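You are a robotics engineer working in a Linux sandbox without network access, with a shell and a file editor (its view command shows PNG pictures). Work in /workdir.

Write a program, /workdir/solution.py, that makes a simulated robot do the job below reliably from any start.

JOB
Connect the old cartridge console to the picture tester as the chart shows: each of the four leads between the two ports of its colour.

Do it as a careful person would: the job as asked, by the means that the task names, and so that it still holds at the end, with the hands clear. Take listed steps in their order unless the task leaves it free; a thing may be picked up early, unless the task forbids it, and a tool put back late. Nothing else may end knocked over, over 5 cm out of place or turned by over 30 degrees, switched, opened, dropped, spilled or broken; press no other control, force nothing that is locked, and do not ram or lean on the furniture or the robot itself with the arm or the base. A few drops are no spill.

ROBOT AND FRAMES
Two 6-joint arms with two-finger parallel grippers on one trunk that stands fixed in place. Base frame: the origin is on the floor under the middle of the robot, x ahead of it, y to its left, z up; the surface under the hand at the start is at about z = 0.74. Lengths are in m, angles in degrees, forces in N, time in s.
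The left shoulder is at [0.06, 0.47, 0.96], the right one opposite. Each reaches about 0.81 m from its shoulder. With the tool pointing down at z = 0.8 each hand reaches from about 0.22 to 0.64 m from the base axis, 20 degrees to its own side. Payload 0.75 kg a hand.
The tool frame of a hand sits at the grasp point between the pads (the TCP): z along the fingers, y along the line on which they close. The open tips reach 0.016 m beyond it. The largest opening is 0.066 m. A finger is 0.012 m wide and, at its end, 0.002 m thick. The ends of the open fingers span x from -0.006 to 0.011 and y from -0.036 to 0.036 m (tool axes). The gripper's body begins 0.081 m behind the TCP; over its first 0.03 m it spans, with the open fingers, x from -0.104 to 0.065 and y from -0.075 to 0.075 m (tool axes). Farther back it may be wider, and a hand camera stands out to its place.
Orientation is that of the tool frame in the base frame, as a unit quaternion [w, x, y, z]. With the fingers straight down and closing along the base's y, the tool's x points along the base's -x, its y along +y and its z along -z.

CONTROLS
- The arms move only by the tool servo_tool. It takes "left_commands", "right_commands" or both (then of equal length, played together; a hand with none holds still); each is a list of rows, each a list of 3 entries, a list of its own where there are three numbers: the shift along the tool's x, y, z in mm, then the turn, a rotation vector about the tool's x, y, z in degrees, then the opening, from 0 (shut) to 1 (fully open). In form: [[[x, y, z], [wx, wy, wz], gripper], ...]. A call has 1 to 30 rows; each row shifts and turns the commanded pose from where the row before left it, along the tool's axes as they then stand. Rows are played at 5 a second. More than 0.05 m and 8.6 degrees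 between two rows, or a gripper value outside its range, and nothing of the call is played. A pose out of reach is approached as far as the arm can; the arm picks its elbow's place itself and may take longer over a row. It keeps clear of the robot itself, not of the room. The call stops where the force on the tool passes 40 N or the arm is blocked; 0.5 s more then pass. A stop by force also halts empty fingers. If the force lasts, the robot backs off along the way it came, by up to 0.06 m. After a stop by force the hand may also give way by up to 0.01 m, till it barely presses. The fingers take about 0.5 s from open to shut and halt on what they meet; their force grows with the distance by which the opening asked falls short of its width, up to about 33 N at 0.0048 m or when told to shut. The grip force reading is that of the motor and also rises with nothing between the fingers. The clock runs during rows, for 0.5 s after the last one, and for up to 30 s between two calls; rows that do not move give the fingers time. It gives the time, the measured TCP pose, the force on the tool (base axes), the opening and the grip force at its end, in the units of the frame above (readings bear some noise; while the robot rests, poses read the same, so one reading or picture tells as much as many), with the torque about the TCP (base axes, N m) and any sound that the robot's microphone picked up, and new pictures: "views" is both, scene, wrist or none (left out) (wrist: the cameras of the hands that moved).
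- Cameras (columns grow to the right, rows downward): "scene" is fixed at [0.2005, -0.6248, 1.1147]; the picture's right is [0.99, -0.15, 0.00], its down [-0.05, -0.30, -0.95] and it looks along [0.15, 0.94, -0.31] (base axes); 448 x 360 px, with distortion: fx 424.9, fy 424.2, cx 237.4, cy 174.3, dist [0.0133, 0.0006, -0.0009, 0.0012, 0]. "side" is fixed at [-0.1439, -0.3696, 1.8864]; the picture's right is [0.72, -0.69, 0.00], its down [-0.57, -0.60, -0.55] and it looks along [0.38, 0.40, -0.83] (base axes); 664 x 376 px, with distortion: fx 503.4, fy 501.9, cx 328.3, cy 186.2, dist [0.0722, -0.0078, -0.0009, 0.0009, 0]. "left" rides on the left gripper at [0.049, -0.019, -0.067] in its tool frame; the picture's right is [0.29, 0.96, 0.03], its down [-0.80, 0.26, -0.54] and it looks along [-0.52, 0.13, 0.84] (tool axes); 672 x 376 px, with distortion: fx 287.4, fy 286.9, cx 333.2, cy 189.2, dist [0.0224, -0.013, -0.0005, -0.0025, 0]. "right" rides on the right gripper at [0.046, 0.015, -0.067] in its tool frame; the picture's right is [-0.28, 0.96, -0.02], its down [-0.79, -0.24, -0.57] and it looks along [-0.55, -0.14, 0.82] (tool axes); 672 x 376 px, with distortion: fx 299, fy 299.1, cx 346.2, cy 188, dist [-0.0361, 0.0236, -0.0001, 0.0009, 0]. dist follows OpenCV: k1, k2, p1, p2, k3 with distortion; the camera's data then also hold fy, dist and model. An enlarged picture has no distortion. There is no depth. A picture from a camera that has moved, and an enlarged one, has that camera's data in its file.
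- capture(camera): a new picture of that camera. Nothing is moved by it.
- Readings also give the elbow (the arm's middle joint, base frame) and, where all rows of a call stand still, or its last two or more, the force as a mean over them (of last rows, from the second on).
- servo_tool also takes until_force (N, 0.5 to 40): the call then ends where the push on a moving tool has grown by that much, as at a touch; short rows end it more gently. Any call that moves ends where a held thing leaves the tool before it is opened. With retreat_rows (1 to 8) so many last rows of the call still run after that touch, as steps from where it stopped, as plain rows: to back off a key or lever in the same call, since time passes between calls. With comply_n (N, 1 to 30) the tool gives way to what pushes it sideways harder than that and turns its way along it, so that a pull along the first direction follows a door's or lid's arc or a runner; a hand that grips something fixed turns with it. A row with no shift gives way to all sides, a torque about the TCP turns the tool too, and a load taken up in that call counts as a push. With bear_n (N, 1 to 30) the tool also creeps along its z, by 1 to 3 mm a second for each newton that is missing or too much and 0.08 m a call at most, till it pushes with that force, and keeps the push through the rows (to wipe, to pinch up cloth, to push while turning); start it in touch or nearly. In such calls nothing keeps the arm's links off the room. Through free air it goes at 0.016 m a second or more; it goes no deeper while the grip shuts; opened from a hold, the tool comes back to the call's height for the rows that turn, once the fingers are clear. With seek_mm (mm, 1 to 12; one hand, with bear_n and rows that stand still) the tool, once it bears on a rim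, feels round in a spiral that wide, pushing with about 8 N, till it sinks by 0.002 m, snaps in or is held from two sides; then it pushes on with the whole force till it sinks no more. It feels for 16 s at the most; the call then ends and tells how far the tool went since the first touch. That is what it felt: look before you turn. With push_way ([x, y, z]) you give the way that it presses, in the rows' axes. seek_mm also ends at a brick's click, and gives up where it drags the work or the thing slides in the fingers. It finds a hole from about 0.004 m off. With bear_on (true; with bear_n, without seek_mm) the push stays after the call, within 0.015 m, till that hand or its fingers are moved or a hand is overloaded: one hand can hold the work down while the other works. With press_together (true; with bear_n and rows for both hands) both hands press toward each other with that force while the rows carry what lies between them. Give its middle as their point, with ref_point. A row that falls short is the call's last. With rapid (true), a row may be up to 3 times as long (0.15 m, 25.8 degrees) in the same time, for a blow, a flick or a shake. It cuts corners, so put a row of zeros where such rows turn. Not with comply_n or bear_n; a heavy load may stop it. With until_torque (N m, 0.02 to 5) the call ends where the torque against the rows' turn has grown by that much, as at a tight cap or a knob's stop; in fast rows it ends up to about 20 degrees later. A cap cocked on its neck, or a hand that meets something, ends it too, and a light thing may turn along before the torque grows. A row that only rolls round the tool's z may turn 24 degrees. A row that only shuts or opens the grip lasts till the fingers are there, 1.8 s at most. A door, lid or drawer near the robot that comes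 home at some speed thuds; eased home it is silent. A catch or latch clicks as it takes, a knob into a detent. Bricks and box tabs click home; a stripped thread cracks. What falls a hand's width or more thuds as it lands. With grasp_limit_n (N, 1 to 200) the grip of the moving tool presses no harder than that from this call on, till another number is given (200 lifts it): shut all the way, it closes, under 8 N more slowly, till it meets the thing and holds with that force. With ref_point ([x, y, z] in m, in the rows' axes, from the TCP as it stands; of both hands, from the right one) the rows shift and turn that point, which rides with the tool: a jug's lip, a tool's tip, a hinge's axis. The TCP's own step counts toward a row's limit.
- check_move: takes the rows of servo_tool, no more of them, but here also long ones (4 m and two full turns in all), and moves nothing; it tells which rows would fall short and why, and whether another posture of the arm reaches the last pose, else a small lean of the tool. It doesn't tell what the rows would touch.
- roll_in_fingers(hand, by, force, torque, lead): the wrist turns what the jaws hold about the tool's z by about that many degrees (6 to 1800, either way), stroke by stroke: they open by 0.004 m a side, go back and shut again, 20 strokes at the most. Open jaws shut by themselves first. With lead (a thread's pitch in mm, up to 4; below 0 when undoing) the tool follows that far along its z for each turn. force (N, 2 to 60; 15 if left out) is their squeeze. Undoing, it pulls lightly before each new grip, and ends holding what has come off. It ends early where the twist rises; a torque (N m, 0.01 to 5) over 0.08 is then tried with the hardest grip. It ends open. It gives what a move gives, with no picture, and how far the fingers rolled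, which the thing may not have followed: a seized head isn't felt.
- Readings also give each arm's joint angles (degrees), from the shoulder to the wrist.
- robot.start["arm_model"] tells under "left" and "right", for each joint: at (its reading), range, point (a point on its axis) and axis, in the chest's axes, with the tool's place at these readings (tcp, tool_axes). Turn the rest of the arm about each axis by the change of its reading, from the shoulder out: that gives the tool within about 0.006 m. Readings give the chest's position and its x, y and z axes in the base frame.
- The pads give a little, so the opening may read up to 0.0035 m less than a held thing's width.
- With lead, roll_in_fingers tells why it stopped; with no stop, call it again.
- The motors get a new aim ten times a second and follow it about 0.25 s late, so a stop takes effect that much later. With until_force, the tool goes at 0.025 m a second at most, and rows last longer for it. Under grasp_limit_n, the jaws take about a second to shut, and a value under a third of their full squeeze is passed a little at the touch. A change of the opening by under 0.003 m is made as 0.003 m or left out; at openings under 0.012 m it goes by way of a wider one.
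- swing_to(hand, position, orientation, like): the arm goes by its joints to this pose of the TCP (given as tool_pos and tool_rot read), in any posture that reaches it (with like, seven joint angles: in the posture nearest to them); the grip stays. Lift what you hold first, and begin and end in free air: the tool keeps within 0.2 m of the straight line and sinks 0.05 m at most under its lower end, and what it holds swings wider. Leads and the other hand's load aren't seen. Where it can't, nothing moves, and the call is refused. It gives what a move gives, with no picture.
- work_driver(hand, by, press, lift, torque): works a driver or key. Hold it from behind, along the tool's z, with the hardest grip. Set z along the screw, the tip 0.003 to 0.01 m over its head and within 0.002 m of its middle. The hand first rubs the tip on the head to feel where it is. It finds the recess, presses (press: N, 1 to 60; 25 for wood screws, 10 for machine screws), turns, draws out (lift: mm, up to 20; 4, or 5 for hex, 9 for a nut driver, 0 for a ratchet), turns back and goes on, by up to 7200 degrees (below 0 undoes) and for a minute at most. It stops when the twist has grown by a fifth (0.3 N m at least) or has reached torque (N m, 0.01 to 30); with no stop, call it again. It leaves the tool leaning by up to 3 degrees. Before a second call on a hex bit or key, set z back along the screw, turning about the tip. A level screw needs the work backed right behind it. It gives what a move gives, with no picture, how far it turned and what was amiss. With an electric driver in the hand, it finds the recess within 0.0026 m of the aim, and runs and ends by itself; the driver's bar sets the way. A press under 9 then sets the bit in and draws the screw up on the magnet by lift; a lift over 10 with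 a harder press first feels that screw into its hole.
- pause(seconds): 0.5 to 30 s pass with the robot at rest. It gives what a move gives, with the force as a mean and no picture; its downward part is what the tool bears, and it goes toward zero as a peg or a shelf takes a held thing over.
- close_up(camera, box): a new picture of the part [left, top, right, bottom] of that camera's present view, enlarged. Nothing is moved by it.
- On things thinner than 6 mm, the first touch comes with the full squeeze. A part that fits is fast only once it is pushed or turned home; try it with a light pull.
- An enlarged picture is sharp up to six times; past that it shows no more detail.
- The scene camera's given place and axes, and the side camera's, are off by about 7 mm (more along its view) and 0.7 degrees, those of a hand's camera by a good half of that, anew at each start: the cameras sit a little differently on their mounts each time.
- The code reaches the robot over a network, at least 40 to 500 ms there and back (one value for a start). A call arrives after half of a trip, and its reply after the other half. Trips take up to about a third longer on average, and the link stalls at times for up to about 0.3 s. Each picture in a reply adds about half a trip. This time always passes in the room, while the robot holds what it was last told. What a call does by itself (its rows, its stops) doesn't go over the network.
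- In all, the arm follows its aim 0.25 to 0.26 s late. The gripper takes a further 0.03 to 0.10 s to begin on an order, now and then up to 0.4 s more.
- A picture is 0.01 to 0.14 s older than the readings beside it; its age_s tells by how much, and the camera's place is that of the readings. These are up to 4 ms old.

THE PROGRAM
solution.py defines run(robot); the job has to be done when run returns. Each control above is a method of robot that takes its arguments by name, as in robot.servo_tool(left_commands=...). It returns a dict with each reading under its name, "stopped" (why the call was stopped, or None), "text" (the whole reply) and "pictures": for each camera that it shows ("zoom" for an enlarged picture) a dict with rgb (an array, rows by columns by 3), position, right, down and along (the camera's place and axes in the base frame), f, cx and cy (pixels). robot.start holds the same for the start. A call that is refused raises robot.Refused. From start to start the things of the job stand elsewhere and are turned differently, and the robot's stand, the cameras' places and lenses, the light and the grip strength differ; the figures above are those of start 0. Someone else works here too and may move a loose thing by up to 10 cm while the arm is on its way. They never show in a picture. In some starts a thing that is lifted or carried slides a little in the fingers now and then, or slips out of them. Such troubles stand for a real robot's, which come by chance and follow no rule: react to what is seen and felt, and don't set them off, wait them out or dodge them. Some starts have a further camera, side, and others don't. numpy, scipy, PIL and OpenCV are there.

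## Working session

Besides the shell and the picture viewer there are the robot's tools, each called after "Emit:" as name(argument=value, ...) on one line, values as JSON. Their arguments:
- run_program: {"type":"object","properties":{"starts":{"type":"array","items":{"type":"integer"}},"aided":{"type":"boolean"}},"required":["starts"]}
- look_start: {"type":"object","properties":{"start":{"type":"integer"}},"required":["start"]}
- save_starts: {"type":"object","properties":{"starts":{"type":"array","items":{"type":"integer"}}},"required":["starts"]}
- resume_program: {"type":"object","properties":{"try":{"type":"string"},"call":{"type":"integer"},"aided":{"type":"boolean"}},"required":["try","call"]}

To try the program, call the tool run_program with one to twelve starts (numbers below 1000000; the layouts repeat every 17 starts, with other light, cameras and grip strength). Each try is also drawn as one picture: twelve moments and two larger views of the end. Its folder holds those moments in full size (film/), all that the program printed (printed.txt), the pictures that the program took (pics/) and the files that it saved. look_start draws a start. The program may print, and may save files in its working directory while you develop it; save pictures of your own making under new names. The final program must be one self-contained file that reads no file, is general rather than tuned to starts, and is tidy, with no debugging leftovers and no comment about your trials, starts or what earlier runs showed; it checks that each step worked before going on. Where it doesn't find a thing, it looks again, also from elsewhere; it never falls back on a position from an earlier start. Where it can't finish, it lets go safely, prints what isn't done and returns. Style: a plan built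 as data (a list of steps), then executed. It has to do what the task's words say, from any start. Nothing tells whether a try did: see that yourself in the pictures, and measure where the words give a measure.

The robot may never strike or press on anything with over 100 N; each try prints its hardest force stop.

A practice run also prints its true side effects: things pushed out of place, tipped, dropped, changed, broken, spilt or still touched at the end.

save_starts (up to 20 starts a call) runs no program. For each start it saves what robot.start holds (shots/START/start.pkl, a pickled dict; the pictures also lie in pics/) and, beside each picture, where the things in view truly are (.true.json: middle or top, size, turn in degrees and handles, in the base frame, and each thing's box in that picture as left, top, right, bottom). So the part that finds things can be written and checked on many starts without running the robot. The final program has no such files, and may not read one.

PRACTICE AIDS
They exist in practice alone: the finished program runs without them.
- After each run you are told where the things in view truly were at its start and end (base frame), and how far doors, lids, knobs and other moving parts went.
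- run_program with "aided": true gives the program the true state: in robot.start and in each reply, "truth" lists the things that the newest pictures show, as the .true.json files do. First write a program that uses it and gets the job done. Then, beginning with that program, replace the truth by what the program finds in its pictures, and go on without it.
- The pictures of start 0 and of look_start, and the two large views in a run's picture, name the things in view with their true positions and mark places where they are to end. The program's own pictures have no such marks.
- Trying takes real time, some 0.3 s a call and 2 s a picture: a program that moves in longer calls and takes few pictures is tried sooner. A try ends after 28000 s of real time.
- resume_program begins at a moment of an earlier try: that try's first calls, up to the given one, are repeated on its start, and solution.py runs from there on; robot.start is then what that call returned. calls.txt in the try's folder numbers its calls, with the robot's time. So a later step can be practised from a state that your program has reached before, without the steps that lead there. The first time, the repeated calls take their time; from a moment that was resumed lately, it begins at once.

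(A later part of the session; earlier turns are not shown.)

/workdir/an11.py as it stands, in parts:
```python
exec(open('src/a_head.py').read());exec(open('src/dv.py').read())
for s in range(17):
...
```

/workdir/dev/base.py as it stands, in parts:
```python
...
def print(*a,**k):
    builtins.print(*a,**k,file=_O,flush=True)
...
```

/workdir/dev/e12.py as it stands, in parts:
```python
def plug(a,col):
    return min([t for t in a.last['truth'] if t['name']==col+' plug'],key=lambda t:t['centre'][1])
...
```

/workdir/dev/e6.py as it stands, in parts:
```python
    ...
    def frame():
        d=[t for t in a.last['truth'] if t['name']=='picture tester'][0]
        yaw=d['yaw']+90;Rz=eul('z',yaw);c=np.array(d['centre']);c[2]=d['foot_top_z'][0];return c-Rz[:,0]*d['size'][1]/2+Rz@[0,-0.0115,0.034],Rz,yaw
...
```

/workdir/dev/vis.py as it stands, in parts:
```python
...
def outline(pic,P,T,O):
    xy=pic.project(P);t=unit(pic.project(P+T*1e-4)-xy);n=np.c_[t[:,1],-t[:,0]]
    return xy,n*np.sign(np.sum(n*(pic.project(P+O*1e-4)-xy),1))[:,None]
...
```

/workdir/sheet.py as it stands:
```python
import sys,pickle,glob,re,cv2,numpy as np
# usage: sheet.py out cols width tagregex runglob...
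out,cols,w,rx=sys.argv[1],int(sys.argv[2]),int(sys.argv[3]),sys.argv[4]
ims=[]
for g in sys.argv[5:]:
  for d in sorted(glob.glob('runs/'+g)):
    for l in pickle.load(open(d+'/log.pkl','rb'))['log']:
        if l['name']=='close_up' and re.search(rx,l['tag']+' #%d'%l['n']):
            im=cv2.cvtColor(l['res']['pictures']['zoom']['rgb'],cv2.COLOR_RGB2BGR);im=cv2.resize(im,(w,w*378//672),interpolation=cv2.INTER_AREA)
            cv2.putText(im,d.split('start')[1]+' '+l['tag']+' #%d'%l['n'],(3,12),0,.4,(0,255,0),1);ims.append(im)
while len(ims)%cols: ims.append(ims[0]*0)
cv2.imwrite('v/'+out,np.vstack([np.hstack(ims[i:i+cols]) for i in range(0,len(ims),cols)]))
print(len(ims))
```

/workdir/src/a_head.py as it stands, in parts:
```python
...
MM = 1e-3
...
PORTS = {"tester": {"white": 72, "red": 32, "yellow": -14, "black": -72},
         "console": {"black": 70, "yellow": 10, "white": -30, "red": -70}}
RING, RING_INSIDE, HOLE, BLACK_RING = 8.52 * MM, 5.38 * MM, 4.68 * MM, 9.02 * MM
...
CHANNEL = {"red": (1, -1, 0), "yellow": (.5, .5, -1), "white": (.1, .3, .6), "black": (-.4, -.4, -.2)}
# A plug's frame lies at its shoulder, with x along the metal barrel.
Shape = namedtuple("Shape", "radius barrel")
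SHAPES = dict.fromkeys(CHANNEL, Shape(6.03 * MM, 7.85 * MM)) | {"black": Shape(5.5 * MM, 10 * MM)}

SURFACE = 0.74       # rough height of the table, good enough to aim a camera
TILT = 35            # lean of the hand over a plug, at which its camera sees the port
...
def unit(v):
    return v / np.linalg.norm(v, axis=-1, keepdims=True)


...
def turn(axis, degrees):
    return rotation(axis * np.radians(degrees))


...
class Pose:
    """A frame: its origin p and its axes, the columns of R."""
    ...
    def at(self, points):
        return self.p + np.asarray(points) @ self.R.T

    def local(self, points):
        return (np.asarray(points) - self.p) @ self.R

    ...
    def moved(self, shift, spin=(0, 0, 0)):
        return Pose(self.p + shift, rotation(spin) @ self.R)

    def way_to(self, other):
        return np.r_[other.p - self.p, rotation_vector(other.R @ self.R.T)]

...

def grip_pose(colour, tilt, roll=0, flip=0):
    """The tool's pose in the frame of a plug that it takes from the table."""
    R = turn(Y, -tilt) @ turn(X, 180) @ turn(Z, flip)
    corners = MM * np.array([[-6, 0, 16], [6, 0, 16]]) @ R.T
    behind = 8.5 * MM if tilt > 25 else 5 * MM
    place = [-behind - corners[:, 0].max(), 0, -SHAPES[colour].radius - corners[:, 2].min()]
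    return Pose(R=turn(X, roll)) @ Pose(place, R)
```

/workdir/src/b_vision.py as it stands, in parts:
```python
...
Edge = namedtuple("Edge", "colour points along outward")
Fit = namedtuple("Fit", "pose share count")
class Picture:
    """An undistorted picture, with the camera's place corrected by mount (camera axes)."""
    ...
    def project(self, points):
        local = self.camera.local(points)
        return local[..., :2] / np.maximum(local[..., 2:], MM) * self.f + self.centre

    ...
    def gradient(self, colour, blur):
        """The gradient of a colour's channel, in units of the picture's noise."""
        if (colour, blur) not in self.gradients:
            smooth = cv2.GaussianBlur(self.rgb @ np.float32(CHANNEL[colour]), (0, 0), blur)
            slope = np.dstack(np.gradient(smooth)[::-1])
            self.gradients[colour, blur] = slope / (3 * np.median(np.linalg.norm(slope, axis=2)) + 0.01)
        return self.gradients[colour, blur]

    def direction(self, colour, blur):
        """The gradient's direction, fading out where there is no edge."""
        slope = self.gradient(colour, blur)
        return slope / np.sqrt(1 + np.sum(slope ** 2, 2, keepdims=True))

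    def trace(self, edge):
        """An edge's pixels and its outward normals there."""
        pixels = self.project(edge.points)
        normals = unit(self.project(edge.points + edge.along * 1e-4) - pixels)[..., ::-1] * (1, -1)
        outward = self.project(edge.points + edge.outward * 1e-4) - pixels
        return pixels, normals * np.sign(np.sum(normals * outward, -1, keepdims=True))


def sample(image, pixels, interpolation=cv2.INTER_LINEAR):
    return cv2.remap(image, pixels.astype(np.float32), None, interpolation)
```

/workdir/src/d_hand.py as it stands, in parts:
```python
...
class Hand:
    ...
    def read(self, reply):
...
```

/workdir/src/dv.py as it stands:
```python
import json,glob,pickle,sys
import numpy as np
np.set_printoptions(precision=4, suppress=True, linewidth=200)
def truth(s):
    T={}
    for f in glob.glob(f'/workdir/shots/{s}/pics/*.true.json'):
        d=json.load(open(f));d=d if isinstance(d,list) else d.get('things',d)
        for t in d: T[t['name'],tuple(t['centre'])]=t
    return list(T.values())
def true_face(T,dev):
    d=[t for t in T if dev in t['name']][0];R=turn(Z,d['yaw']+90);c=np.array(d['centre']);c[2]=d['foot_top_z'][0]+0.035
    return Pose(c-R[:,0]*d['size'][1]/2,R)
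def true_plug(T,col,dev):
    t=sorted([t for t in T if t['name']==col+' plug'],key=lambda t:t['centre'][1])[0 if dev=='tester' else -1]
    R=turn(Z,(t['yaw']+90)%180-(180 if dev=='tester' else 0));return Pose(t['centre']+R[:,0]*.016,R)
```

View /workdir/v/a.png

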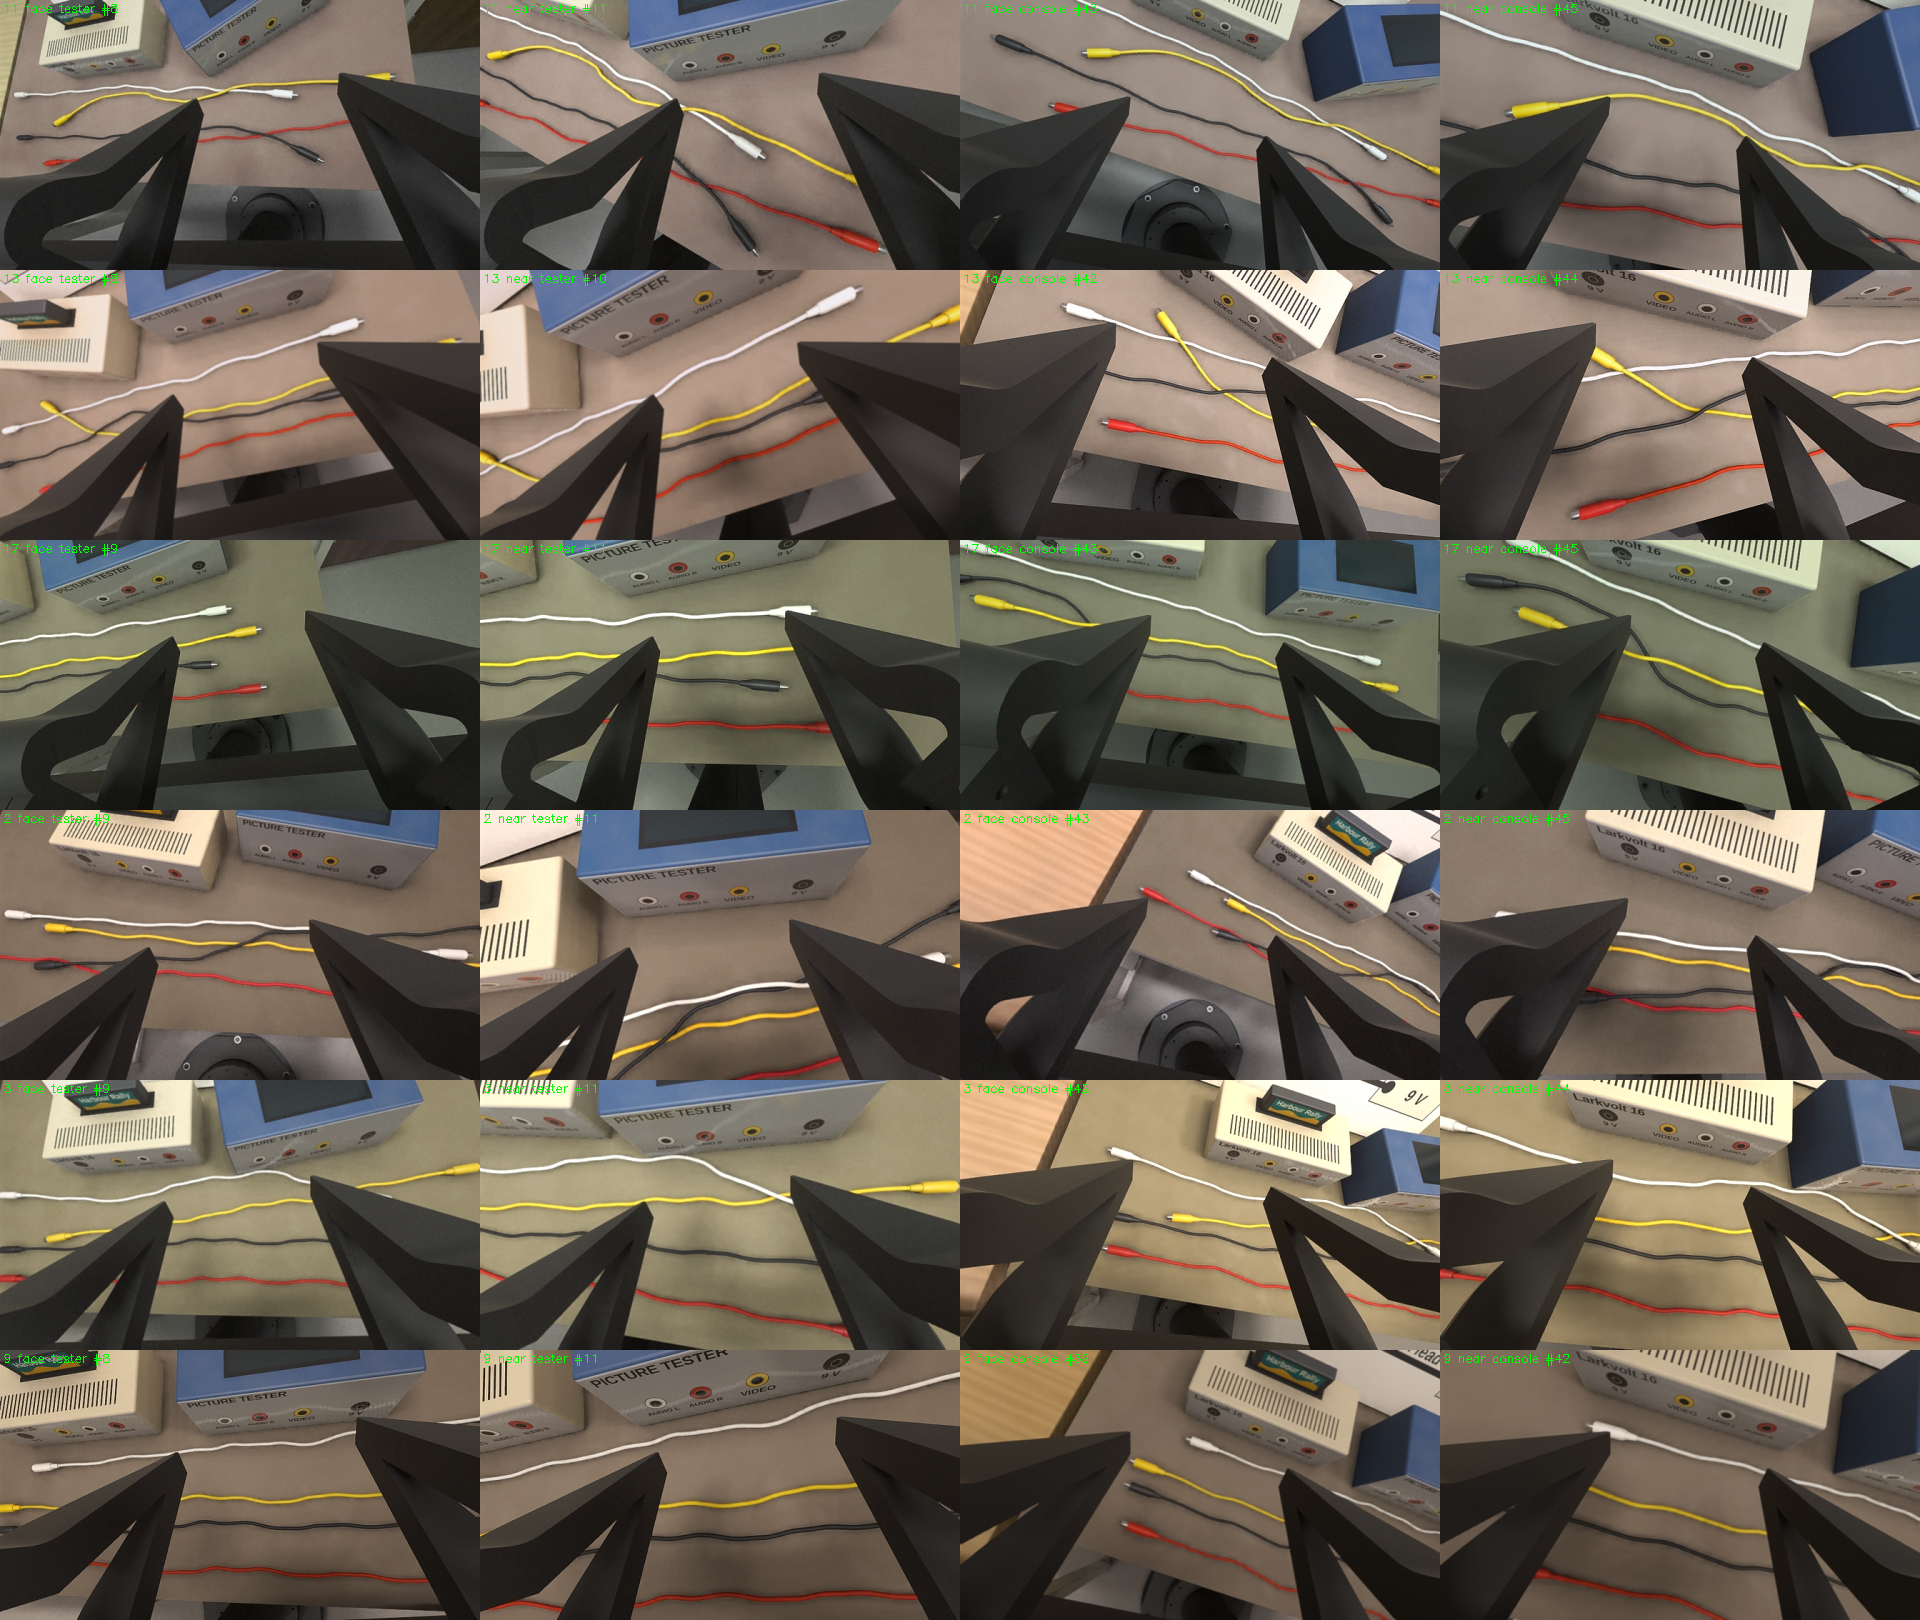

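View /workdir/v/b.png

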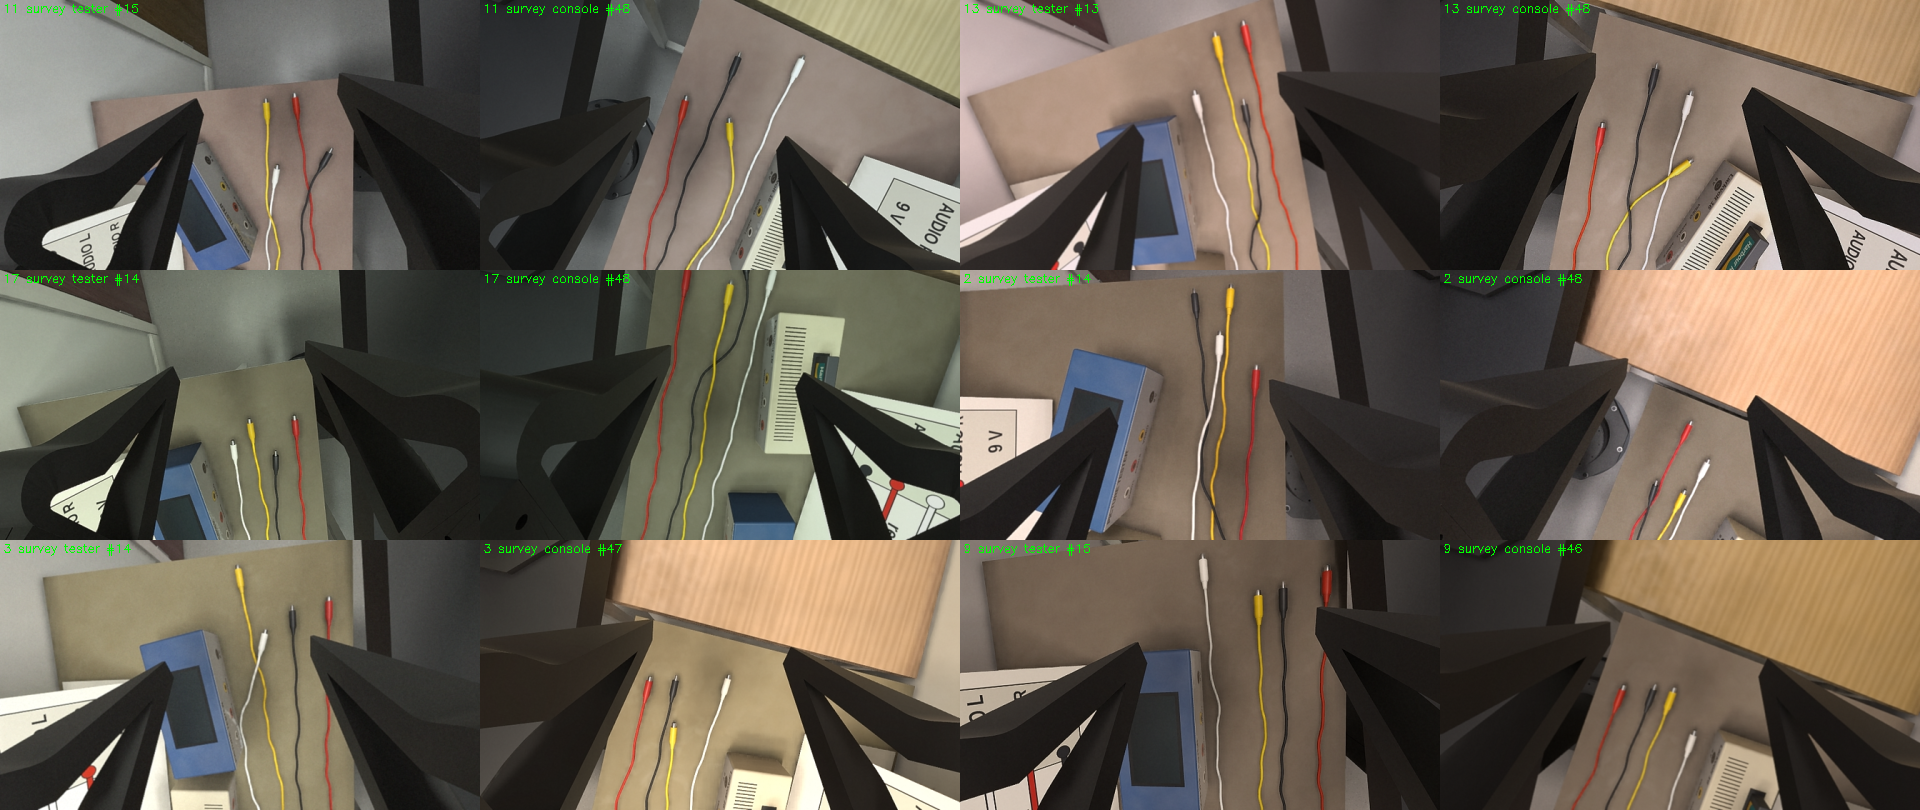

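```bash
cd /workdir && python3 sheet.py a.png 4 480 '^(zoom)' '019_start3' '019_start11' '019_start17' ; python3 sheet.py b.png 4 480 '^(hover|high)' '019_start13' ; python3 - <<'EOF'
import pickle
D=pickle.load(open('/workdir/runs/019_start2/log.pkl','rb'))
names=set()
for l in D['log']:
    for t in l['res'].get('truth',[]):
        if t['name'] not in names: names.add(t['name']);print(t)
print(D['start'].keys()); print(D['start']['pictures']['left'].keys())
EOF
```

```text
12
12
{'name': 'red lead', 'centre': [0.332, -0.021, 0.741], 'corners': [[0.281, -0.278, 0.744], [0.281, -0.278, 0.744], [0.383, 0.235, 0.744], [0.383, 0.235, 0.744]], 'top_z': 0.744}
{'name': 'red plug', 'centre': [0.387, 0.256, 0.744], 'size': [0.012, 0.012, 0.046], 'yaw': -11.0, 'tilt': 90, 'foot_top_z': [0.737, 0.752]}
{'name': 'black lead', 'centre': [0.357, -0.147, 0.742], 'corners': [[0.357, 0.113, 0.746], [0.353, -0.406, 0.744], [0.353, -0.406, 0.744], [0.357, 0.113, 0.746]], 'top_z': 0.746}
{'name': 'black plug', 'centre': [0.358, 0.135, 0.745], 'size': [0.012, 0.012, 0.048], 'yaw': -7.0, 'tilt': 88, 'foot_top_z': [0.737, 0.753]}
{'name': 'yellow lead', 'centre': [0.354, -0.148, 0.741], 'corners': [[0.304, -0.405, 0.744], [0.304, -0.405, 0.744], [0.406, 0.109, 0.744], [0.406, 0.109, 0.744]], 'top_z': 0.744}
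{'name': 'yellow plug', 'centre': [0.41, 0.13, 0.744], 'size': [0.012, 0.012, 0.046], 'yaw': -11.0, 'tilt': 90, 'foot_top_z': [0.737, 0.752]}
{'name': 'white lead', 'centre': [0.388, -0.083, 0.743], 'corners': [[0.327, -0.336, 0.744], [0.327, -0.336, 0.744], [0.433, 0.175, 0.744], [0.433, 0.175, 0.744]], 'top_z': 0.748}
{'name': 'white plug', 'centre': [0.438, 0.196, 0.744], 'size': [0.012, 0.012, 0.046], 'yaw': -12.0, 'tilt': 90, 'foot_top_z': [0.737, 0.752]}
{'name': 'old cartridge console', 'centre': [0.523, 0.002, 0.784], 'size': [0.211, 0.101, 0.09], 'yaw': -108.0, 'tilt': 0, 'foot_top_z': [0.739, 0.829]}
{'name': 'picture tester', 'centre': [0.498, -0.245, 0.78], 'size': [0.211, 0.101, 0.082], 'yaw': -111.0, 'tilt': 0, 'foot_top_z': [0.739, 0.821]}
{'name': 'wiring chart', 'centre': [0.713, -0.116, 0.868], 'size': [0.408, 0.187, 0.258], 'yaw': -95.0, 'tilt': 0, 'foot_top_z': [0.739, 0.997]}
{'name': 'video board leaflet', 'centre': [0.561, -0.334, 0.528], 'size': [0.439, 0.201, 0.277], 'yaw': -7.0, 'tilt': 0, 'foot_top_z': [0.389, 0.666]}
dict_keys(['stopped', 'text', 't', 'left_tool_pos', 'left_tool_rot', 'left_contact_force', 'left_ft_torque', 'left_gripper_width', 'left_grip_force', 'left_joint angles', 'left_elbow', 'right_tool_pos', 'right_tool_rot', 'right_contact_force', 'right_ft_torque', 'right_gripper_width', 'right_grip_force', 'right_joint angles', 'right_elbow', 'chest position', 'chest axes', 'truth', 'pictures', 'arm_model'])
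dict_keys(['position', 'right', 'down', 'along', 'f', 'cx', 'cy', 'fy', 'dist', 'model', 'age_s', 'rgb'])
```

View /workdir/v/a.png

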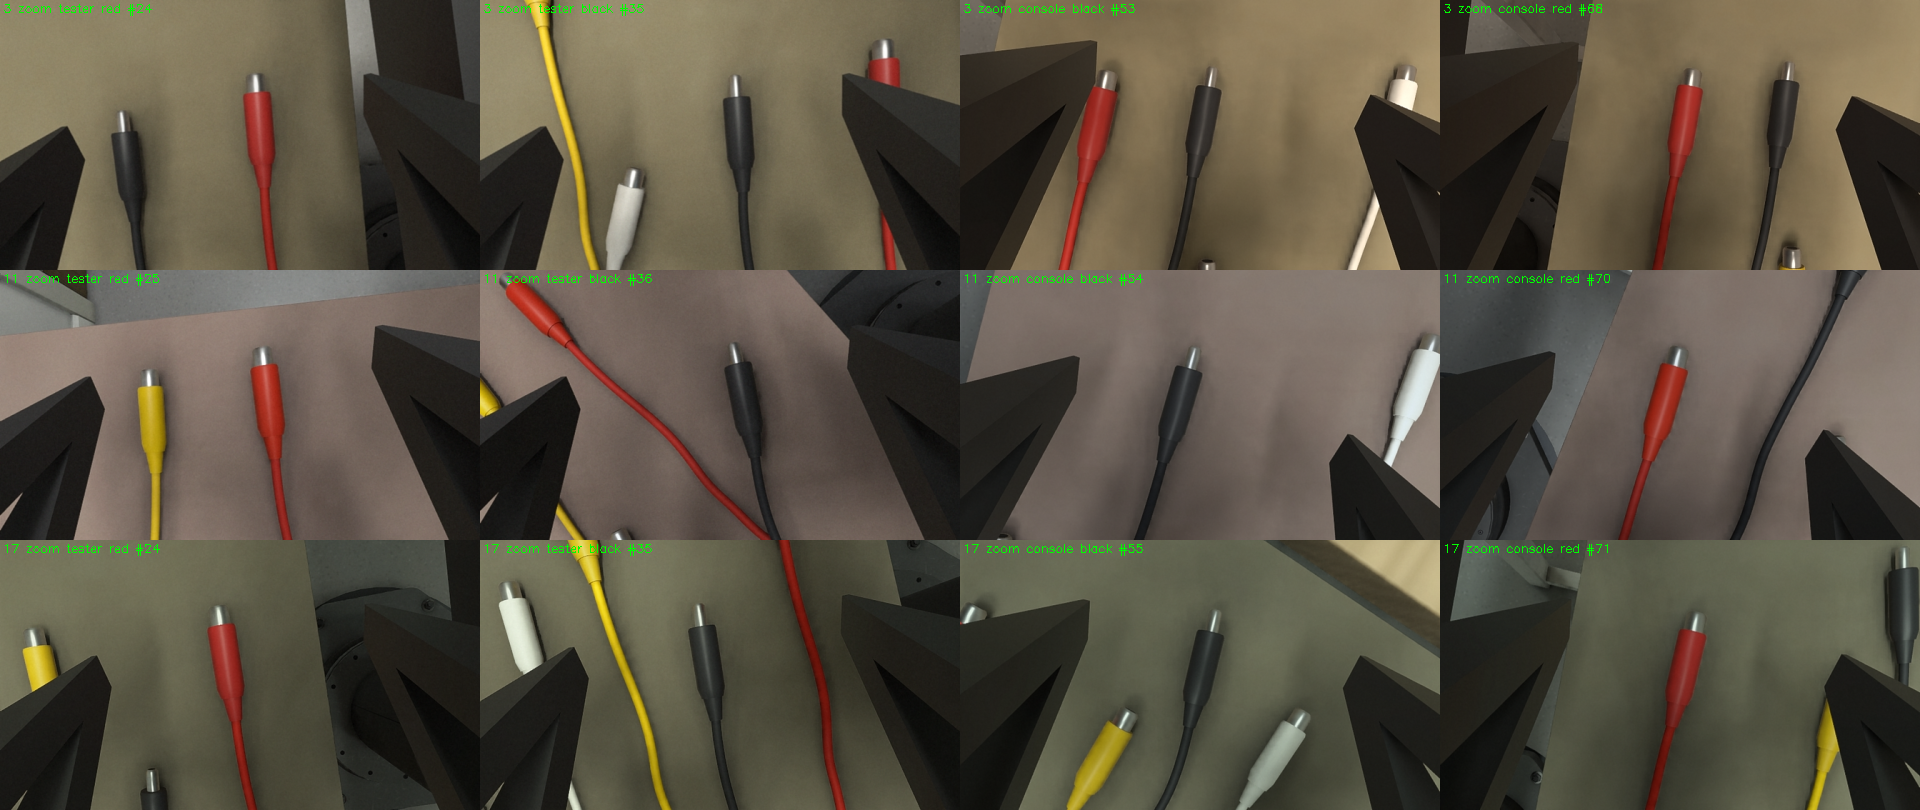

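View /workdir/v/b.png

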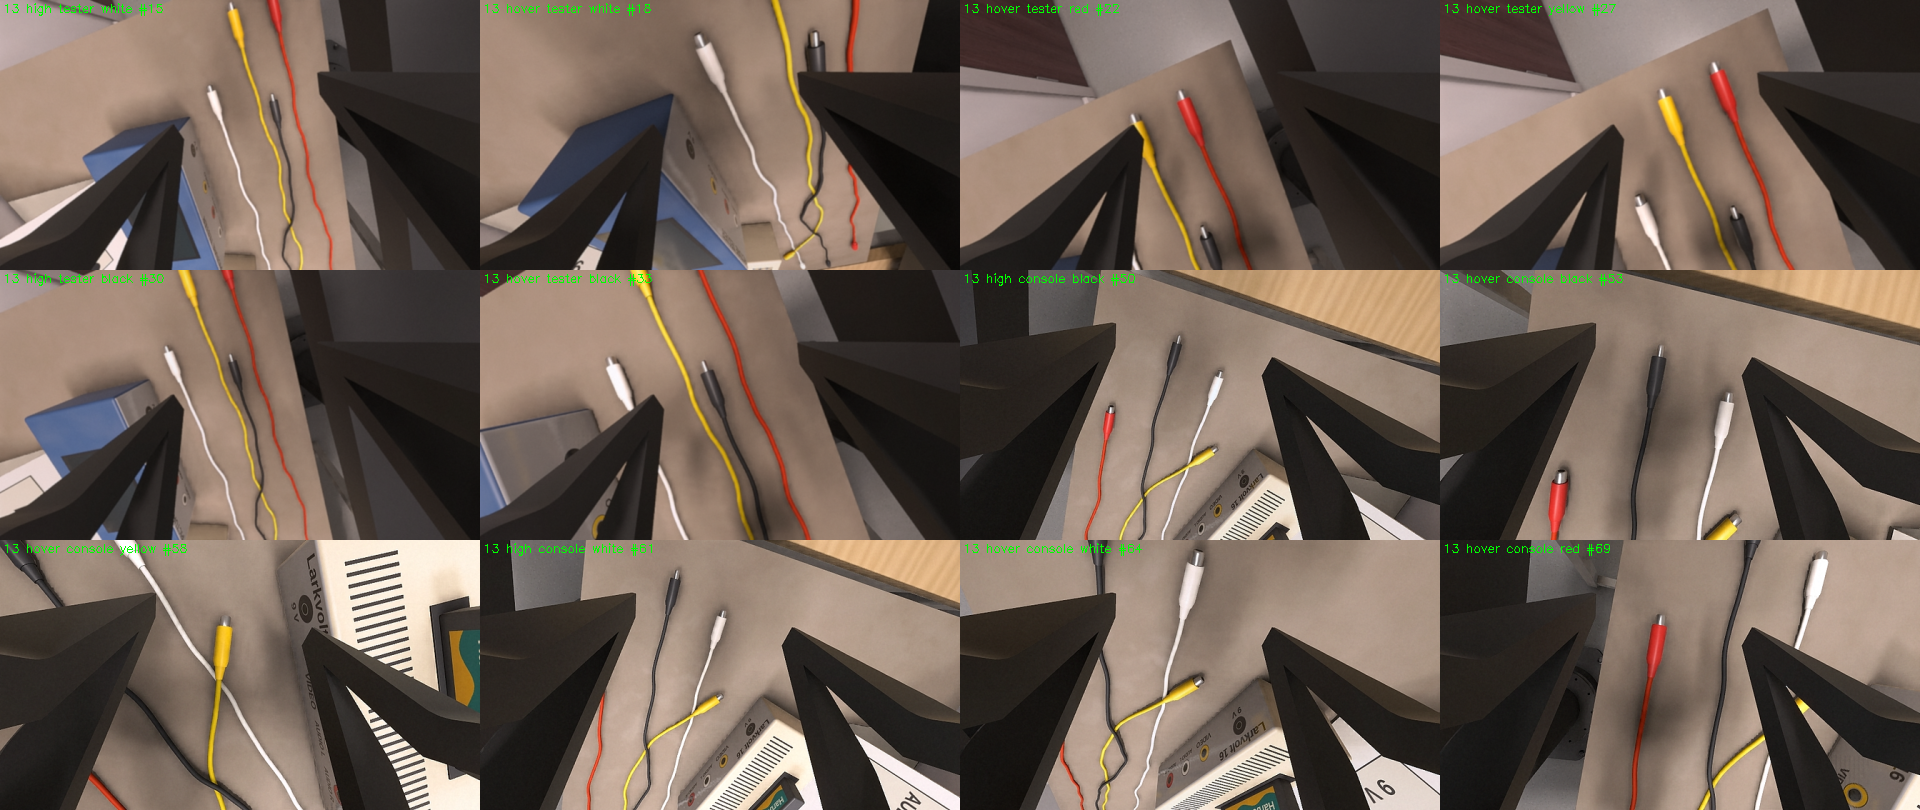

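```bash
cd /workdir && python3 - <<'EOF'
import re
s=open('src/a_head.py').read()
a=s.index("Shape = namedtuple");b=s.index("SURFACE =")
s=s[:a]+'''RADIUS = 6.03 * MM
BARREL = dict.fromkeys(CHANNEL, 7.85 * MM) | {"black": 9.85 * MM}
# Distances behind the shoulder, and the plug's radius there.
PROFILE = MM * np.array([[0, 21, 28, 28.5, 38], [6.03, 6.03, 4.8, 4.2, 2.8]])

'''+s[b:]
s=s.replace("def grip_pose(colour, tilt","def grip_pose(tilt").replace("-SHAPES[colour].radius","-RADIUS")
open('src/a_head.py','w').write(s)
EOF
cat >> src/b_vision.py <<'EOF'

def panel_outline(device):
    """The rings round the ports. A panel's frame has x into the device and z up."""
    angles = np.linspace(0, 2 * np.pi, 48, endpoint=False)[:, None]

    def edges(pose, eye):
        outward = np.cos(angles) * pose.R[:, 1] + np.sin(angles) * pose.R[:, 2]
        along = np.roll(outward, 12, 0)
        for colour, place in PORTS[device].items():
            middle = pose.at(Y * place * MM)
            yield Edge(colour, middle + outward * (BLACK_RING if colour == "black" else RING), along, outward)
            if colour != "black":
                inside = middle + outward * (HOLE if colour == "white" else RING_INSIDE)
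                yield Edge(colour, inside[::2], along[::2], -outward[::2])
    return edges


def plug_outline(colour, length):
    """A plug's shoulder and so much of its two sides."""
    behind = np.linspace(1.5 * MM, length, 24)[:, None]
    radius = np.interp(behind, *PROFILE)
    angles = np.radians(np.linspace(-60, 60, 17))[:, None]

    def edges(pose, eye):
        axis = pose.R[:, 0]
        side = np.cross(axis, eye - pose.p)
        sine = radius / np.linalg.norm(side)
        side = unit(side)
        top = np.cross(side, axis)
        for sign in (1, -1):
            outward = sign * side * np.sqrt(1 - sine ** 2) + top * sine
            yield Edge(colour, pose.p - behind * axis + radius * outward, axis, outward)
        yield Edge(colour, pose.p + (RADIUS - 0.4 * MM) * (np.cos(angles) * top + np.sin(angles) * side),
                   np.cos(angles) * side - np.sin(angles) * top, axis)
    return edges


def finger_outline(width):
    """The ends of both fingers, in the tool frame."""
    def edges(pose, eye):
        for sign in (1, -1):
            for start, end, outward in FINGER_EDGES:
                line = np.linspace(start, end, 16) * MM + Y * width / 2
                points = pose.at(line * (1, sign, 1))
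                yield Edge("black", points, unit(points[1] - points[0]), pose.R @ np.multiply(outward, (1, sign, 1)))
    return edges


def agreement(picture, edge, shifts=np.zeros((1, 2))):
    """How well the picture's gradients match an edge, for each shift in pixels."""
    pixels, normals = picture.trace(edge)
    found = sample(picture.direction(edge.colour, 1.5), pixels[:, None] + shifts)
    return -np.einsum("psk,pk->s", found, normals)


def search(picture, outline, guess, reach, scales=(1,), turns=(0,)):
    """The guess, shifted by up to reach, scaled and turned in the picture so that it matches best."""
    camera = picture.camera
    sight = guess.p - camera.p
    pixel = sight @ camera.R[:, 2] / picture.f
    steps = np.linspace(-1, 1, int(reach / pixel / 1.5) * 2 + 1) * reach / pixel
    shifts = np.array(list(product(steps, steps)))
    matches = []
    for scale, degrees in product(scales, turns):
        pose = Pose(camera.p + sight * scale, turn(unit(sight), degrees) @ guess.R)
        scores = sum(agreement(picture, edge, shifts) for edge in outline(pose, camera.p))
        matches.append((scores.max(), pose.moved(camera.R[:, :2] @ shifts[scores.argmax()] * pixel * scale)))
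    return max(matches, key=lambda match: match[0])[1]


def nearest_edges(picture, edge, reach, blur):
    """Where the picture has an edge near each point of the given one, its normal and its weight."""
    pixels, normals = picture.trace(edge)
    steps = np.arange(-reach - 0.5, reach + 0.51, 0.5)
    slopes = sample(picture.gradient(edge.colour, blur), pixels[:, None] + steps[:, None] * normals[:, None],
                    cv2.INTER_CUBIC)
    fall = -np.einsum("psk,pk->ps", slopes, normals)
    square = fall > 0.85 * np.linalg.norm(slopes, axis=2)
    peaks = (fall[:, 1:-1] >= fall[:, :-2]) & (fall[:, 1:-1] > fall[:, 2:]) & square[:, 1:-1]
    best = np.argmax(fall[:, 1:-1] * peaks * np.exp(-0.5 * (steps[1:-1] / reach) ** 2), 1) + 1
    before, peak, after = (fall[np.arange(len(fall)), best + i] for i in (-1, 0, 1))
    offsets = steps[best] + np.clip(0.25 * (before - after) / np.minimum(before - 2 * peak + after, -1e-6), -1, 1)
    return pixels + offsets[:, None] * normals, normals, np.clip(peak - 0.6, 0, 1) * peaks.any(1)


def behind_plug(points, plug, eye):
    """Which points a plug hides from the eye."""
    axis = plug.at(np.linspace(5 * MM * X, -20 * MM * X, 24)) - eye
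    return np.linalg.norm(np.cross(unit(points - eye)[:, None], axis), axis=-1).min(1) < RADIUS + 0.2 * MM


def refine(picture, outline, pose, guess, spread, cover=None):
    """Fit an outline to the edges near it. spread is how far the pose may lie from the guess."""
    eye = picture.camera.p

    def points(pose):
        return np.vstack([edge.points for edge in outline(pose, eye)])

    def errors(pose):
        return np.r_[np.sum((picture.project(points(pose)) - found) * normals, 1), guess.way_to(pose) / spread]

    for reach, blur in ((4, 1.5), (2.5, 1), (2, 1)):
        parts = [nearest_edges(picture, edge, reach, blur) for edge in outline(pose, eye)]
        found, normals, weights = map(np.concatenate, zip(*parts))
        visible = picture.inside(picture.project(points(pose)))
        if cover:
            visible &= ~behind_plug(points(pose), cover, eye)
        for tolerance in reach / np.arange(1, 5):
            error = errors(pose)
            J = np.array([errors(pose.moved(step[:3], step[3:])) - error for step in np.eye(6) * 1e-6]) / 1e-6
            trust = np.r_[weights * visible / (1 + (error[:-6] / tolerance) ** 2) ** 2, np.ones(6)]
            pose = pose.moved(*np.split(-np.linalg.solve(J * trust @ J.T, J * trust @ error), 2))
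    good = visible & (weights > 0.3) & (np.abs(errors(pose)[:-6]) < 1)
    DBG.update(xy=picture.project(points(pose)), good=good, visible=visible, err=errors(pose)[:-6], found=found, normals=normals)  #DEV
    return Fit(pose, good.sum() / max(visible.sum(), 1), good.sum())

EOF
cat >> src/dv.py <<'EOF'
DBG={}
def bgr(pic): return cv2.cvtColor(pic.rgb.astype(np.uint8),cv2.COLOR_RGB2BGR)
def mark(im,d=None):
    d=d or DBG
    for (x,y),g,v in zip(d['xy'],d['good'],d['visible']):
        if v: cv2.circle(im,(int(x*16),int(y*16)),14,(0,255,0) if g else (255,0,255),-1,cv2.LINE_AA,4)
    return im
def sheet(ims,cols,w,out='a.png'):
    ims=[cv2.resize(i,(w,w*ims[0].shape[0]//ims[0].shape[1]),interpolation=cv2.INTER_AREA) for i in ims]
    while len(ims)%cols: ims.append(ims[0]*0)
    cv2.imwrite('/workdir/v/'+out,np.vstack([np.hstack(ims[i:i+cols]) for i in range(0,len(ims),cols)]))
def label(im,t): cv2.putText(im,t,(4,18),0,.6,(0,255,0),2);return im
def toolpose(r,h):
    w,*v=r[h+'_tool_rot'];return Pose(r[h+'_tool_pos'],Rotation.from_quat([*v,w]).as_matrix())
def looks(pat,rx):
    import re
    for d in sorted(glob.glob('/workdir/runs/'+pat)):
        D=pickle.load(open(d+'/log.pkl','rb'));last=D['start'];s=int(d.split('start')[1])
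        T=[];[T.append(t) for l in [dict(res=last)]+D['log'] for t in l['res'].get('truth') or [] if t not in T]
        for l in D['log']:
            if 'left_tool_pos' in l['res']: last=l['res']
            if l['name']=='close_up' and re.search(rx,l['tag']+' #%d'%l['n']):
                h=l['args']['camera'];yield dict(s=s,h=h,tag=l['tag'],n=l['n'],shot=l['res']['pictures']['zoom'],tool=toolpose(last,h),w=last[h+'_gripper_width'],T=T,l=l)
EOF
cat > lib.py <<'EOF'
import os
for f in ('a_head','b_vision','c_find','d_hand','dv'):
    if os.path.exists(f'/workdir/src/{f}.py'): exec(compile(open(f'/workdir/src/{f}.py').read(),f'/workdir/src/{f}.py','exec'))
EOF
cat > t1.py <<'EOF'
exec(open('lib.py').read())
from scipy.optimize import least_squares
def setp(p):
    global FINGER_EDGES
    yo,xo,xi,t=p
    o=lambda z:(6+(16-z)*xo,t+(16-z)*yo,z);i=lambda z:(-6-(16-z)*xi,0,z)
    FINGER_EDGES=[(o(15),o(-2),(1,1,0)),((5,0,16),(-5,0,16),(0,0,1)),(i(14),i(-10),(-1,0,0))]
p=[.38,.35,.35,2]
L=list(looks('019_*','^near'))
for it in range(3):
    setp(p);ims=[];data=[]
    for k in L:
        pic=Picture(k['shot'],np.zeros(3));o=finger_outline(k['w'])
        g=search(pic,o,k['tool'],.012,np.arange(.86,1.15,.02))
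        f=refine(pic,o,g,k['tool'],np.r_[[.02]*3,[.005]*3]);data.append((pic,k,f,dict(DBG)))
        if it==2: print(k['s'],k['h'],(k['tool'].local(f.pose.p)*1000).round(1),np.degrees(k['tool'].way_to(f.pose)[3:]).round(1),f.share.round(2),DBG['err'][DBG['good']].std().round(2))
        ims.append(mark(bgr(pic)))
    def res(v):
        setp(v[:4]);r=[[(v[1]-v[2])*100]]
        for (pic,k,f,d),x in zip(data,v[4:].reshape(-1,6)):
            ps=f.pose.moved(x[:3]*MM,x[3:]*.01);P=np.vstack([e.points for e in finger_outline(k['w'])(ps,0)])
            r+=[np.sum((pic.project(P)-d['found'])*d['normals'],1),k['tool'].way_to(ps)[3:]/.005]
        return np.concatenate(r)
    p=least_squares(res,np.r_[p,np.zeros(6*len(L))],loss='cauchy').x[:4];print(p)
setp(p);print(FINGER_EDGES)
sheet(ims[:6],3,600)
EOF
time python3 t1.py
```

```text
[0.4079 0.2459 0.3362 1.938 ]
[ 0.4699  0.1878  0.3501 -2.0781]
11 right [ 5.5  0.9 -3.5] [-0.1 -0.   0.4] 0.59 0.19
11 left [-1.1 -2.4 -2.9] [-0.  0. -0.] 0.47 0.24
13 right [ 5.7  1.4 -7.8] [-0.  -0.   0.1] 0.59 0.16
13 left [ 2.6 -0.4 -0.9] [ 0.1 -0.  -0.3] 0.6 0.23
17 right [ 2.2 -1.   3.1] [-0.   0.   0.3] 0.58 0.2
17 left [-0.4 -2.7  5. ] [ 0.1  0.  -0.5] 0.52 0.34
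2 right [ 1.7  0.2 -2.2] [-0.   0.1  0.5] 0.59 0.26
2 left [ 2.1 -1.5 -2. ] [ 0.  -0.  -0.3] 0.57 0.24
3 right [ 5.3  0.5 -7.4] [-0.1  0.   0.7] 0.57 0.27
3 left [8.  0.9 0.5] [ 0.  -0.  -0.2] 0.57 0.19
9 right [ 8.2  1.2 -4.1] [-0.1  0.   0.2] 0.59 0.17
9 left [ 3.7 -3.6 -3.7] [ 0.1  0.  -0.5] 0.53 0.19
[ 0.6272  0.145   0.3412 -7.3695]
[((np.float64(6.144958733725425), np.float64(-6.742339451834429), 15), (np.float64(8.609257207057656), np.float64(3.919680446389945), -2), (1, 1, 0)), ((5, 0, 16), (-5, 0, 16), (0, 0, 1)), ((np.float64(-6.682475924266856), 0, 14), (np.float64(-14.872187015469134), 0, -10), (-1, 0, 0))]
real	0m27.237s
user	0m33.241s
sys	0m0.232s
```

View /workdir/v/a.png

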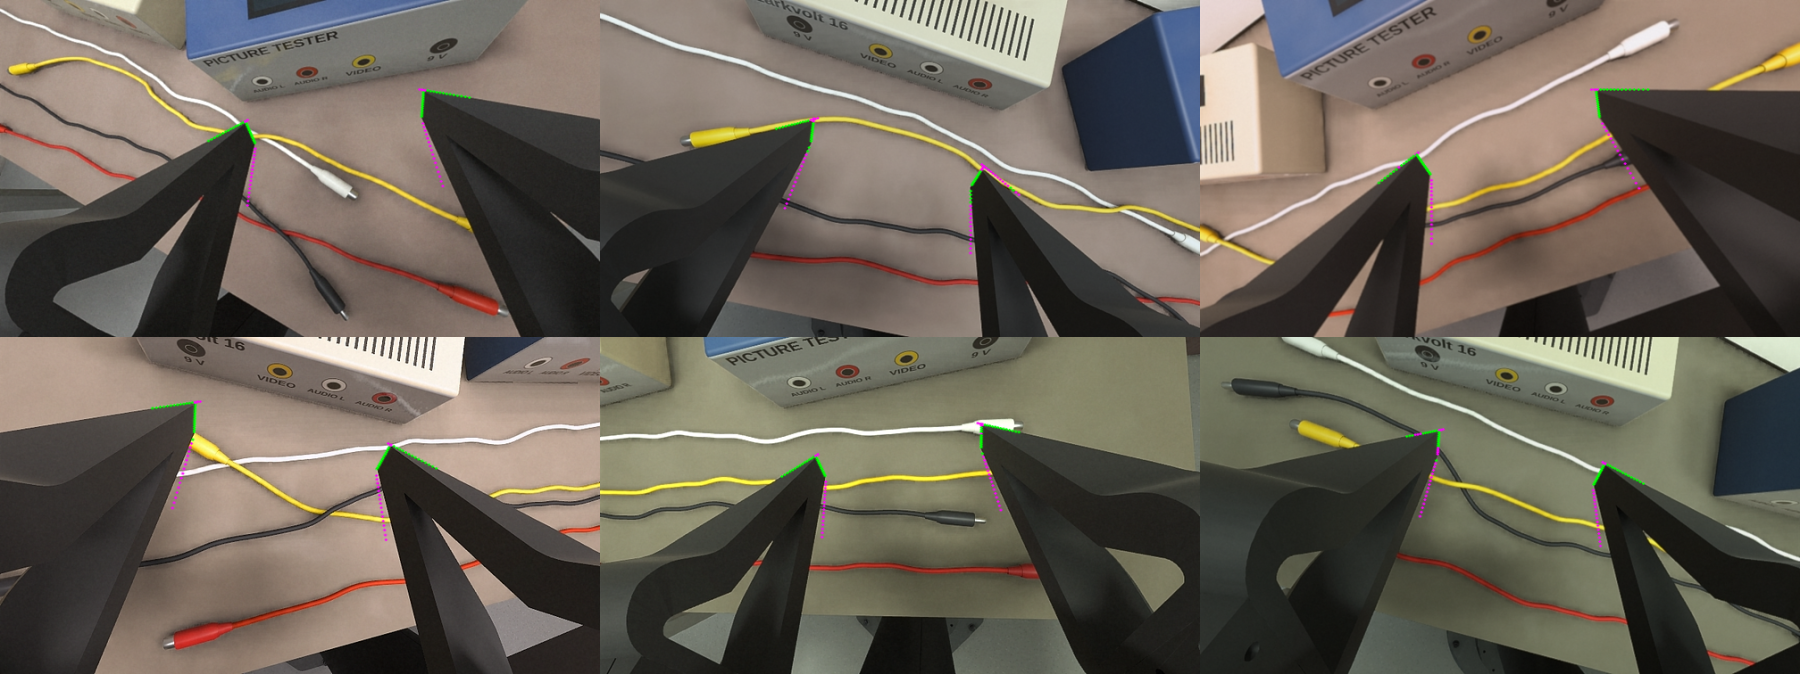

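```bash
cd /workdir && sed -i 's/p=\[.38,.35,.35,2\]/p=[.36,.18,.18,2]/; s/r=\[\[(v\[1\]-v\[2\])\*100\]\]/v=v.copy();v[1]=v[2];setp(v[:4]);r=[[(v[3]-2)*2]]/; s/print(p)/p[1]=p[2];print(p)/; s/np.arange(.86,1.15,.02)/np.arange(.85,1.16,.03)/' t1.py && python3 t1.py
```

```text
[ 0.4529  0.1844  0.1844 -2.8604]
[ 0.5839  0.1655  0.1655 -4.7472]
11 right [ 6.2  1.  -3.5] [ 0.  -0.   0.5] 0.83 0.3
11 left [-1.  -2.7 -2.6] [-0.   0.  -0.6] 0.69 0.44
13 right [ 6.4  1.5 -7.8] [ 0.1 -0.   0.2] 0.83 0.31
13 left [ 3.2 -0.5 -0.9] [ 0.  -0.  -0.4] 0.72 0.38
17 right [ 3.  -1.   3.1] [ 0.  -0.   0.3] 0.83 0.27
17 left [ 0.3 -2.8  4.9] [ 0.  -0.  -0.6] 0.65 0.36
2 right [ 2.4  0.2 -2.1] [-0.   0.   0.6] 0.69 0.36
2 left [ 2.8 -1.6 -1.9] [-0.  -0.  -0.4] 0.79 0.36
3 right [ 6.   0.6 -7.4] [-0.   0.   0.8] 0.65 0.35
3 left [8.6 0.8 0.5] [ 0.  -0.  -0.3] 0.75 0.39
9 right [ 8.9  1.3 -4.1] [ 0.1 -0.1  0.3] 0.86 0.26
9 left [ 4.4 -3.7 -3.7] [-0.  -0.  -0.5] 0.84 0.26
[ 0.6802  0.1596  0.1596 -5.5349]
[((np.float64(6.159627796215425), np.float64(-4.854711761104548), 15), (np.float64(8.873300331877651), np.float64(6.708129373586941), -2), (1, 1, 0)), ((5, 0, 16), (-5, 0, 16), (0, 0, 1)), ((np.float64(-6.31925559243085), 0, 14), (np.float64(-10.150322701601052), 0, -10), (-1, 0, 0))]
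```

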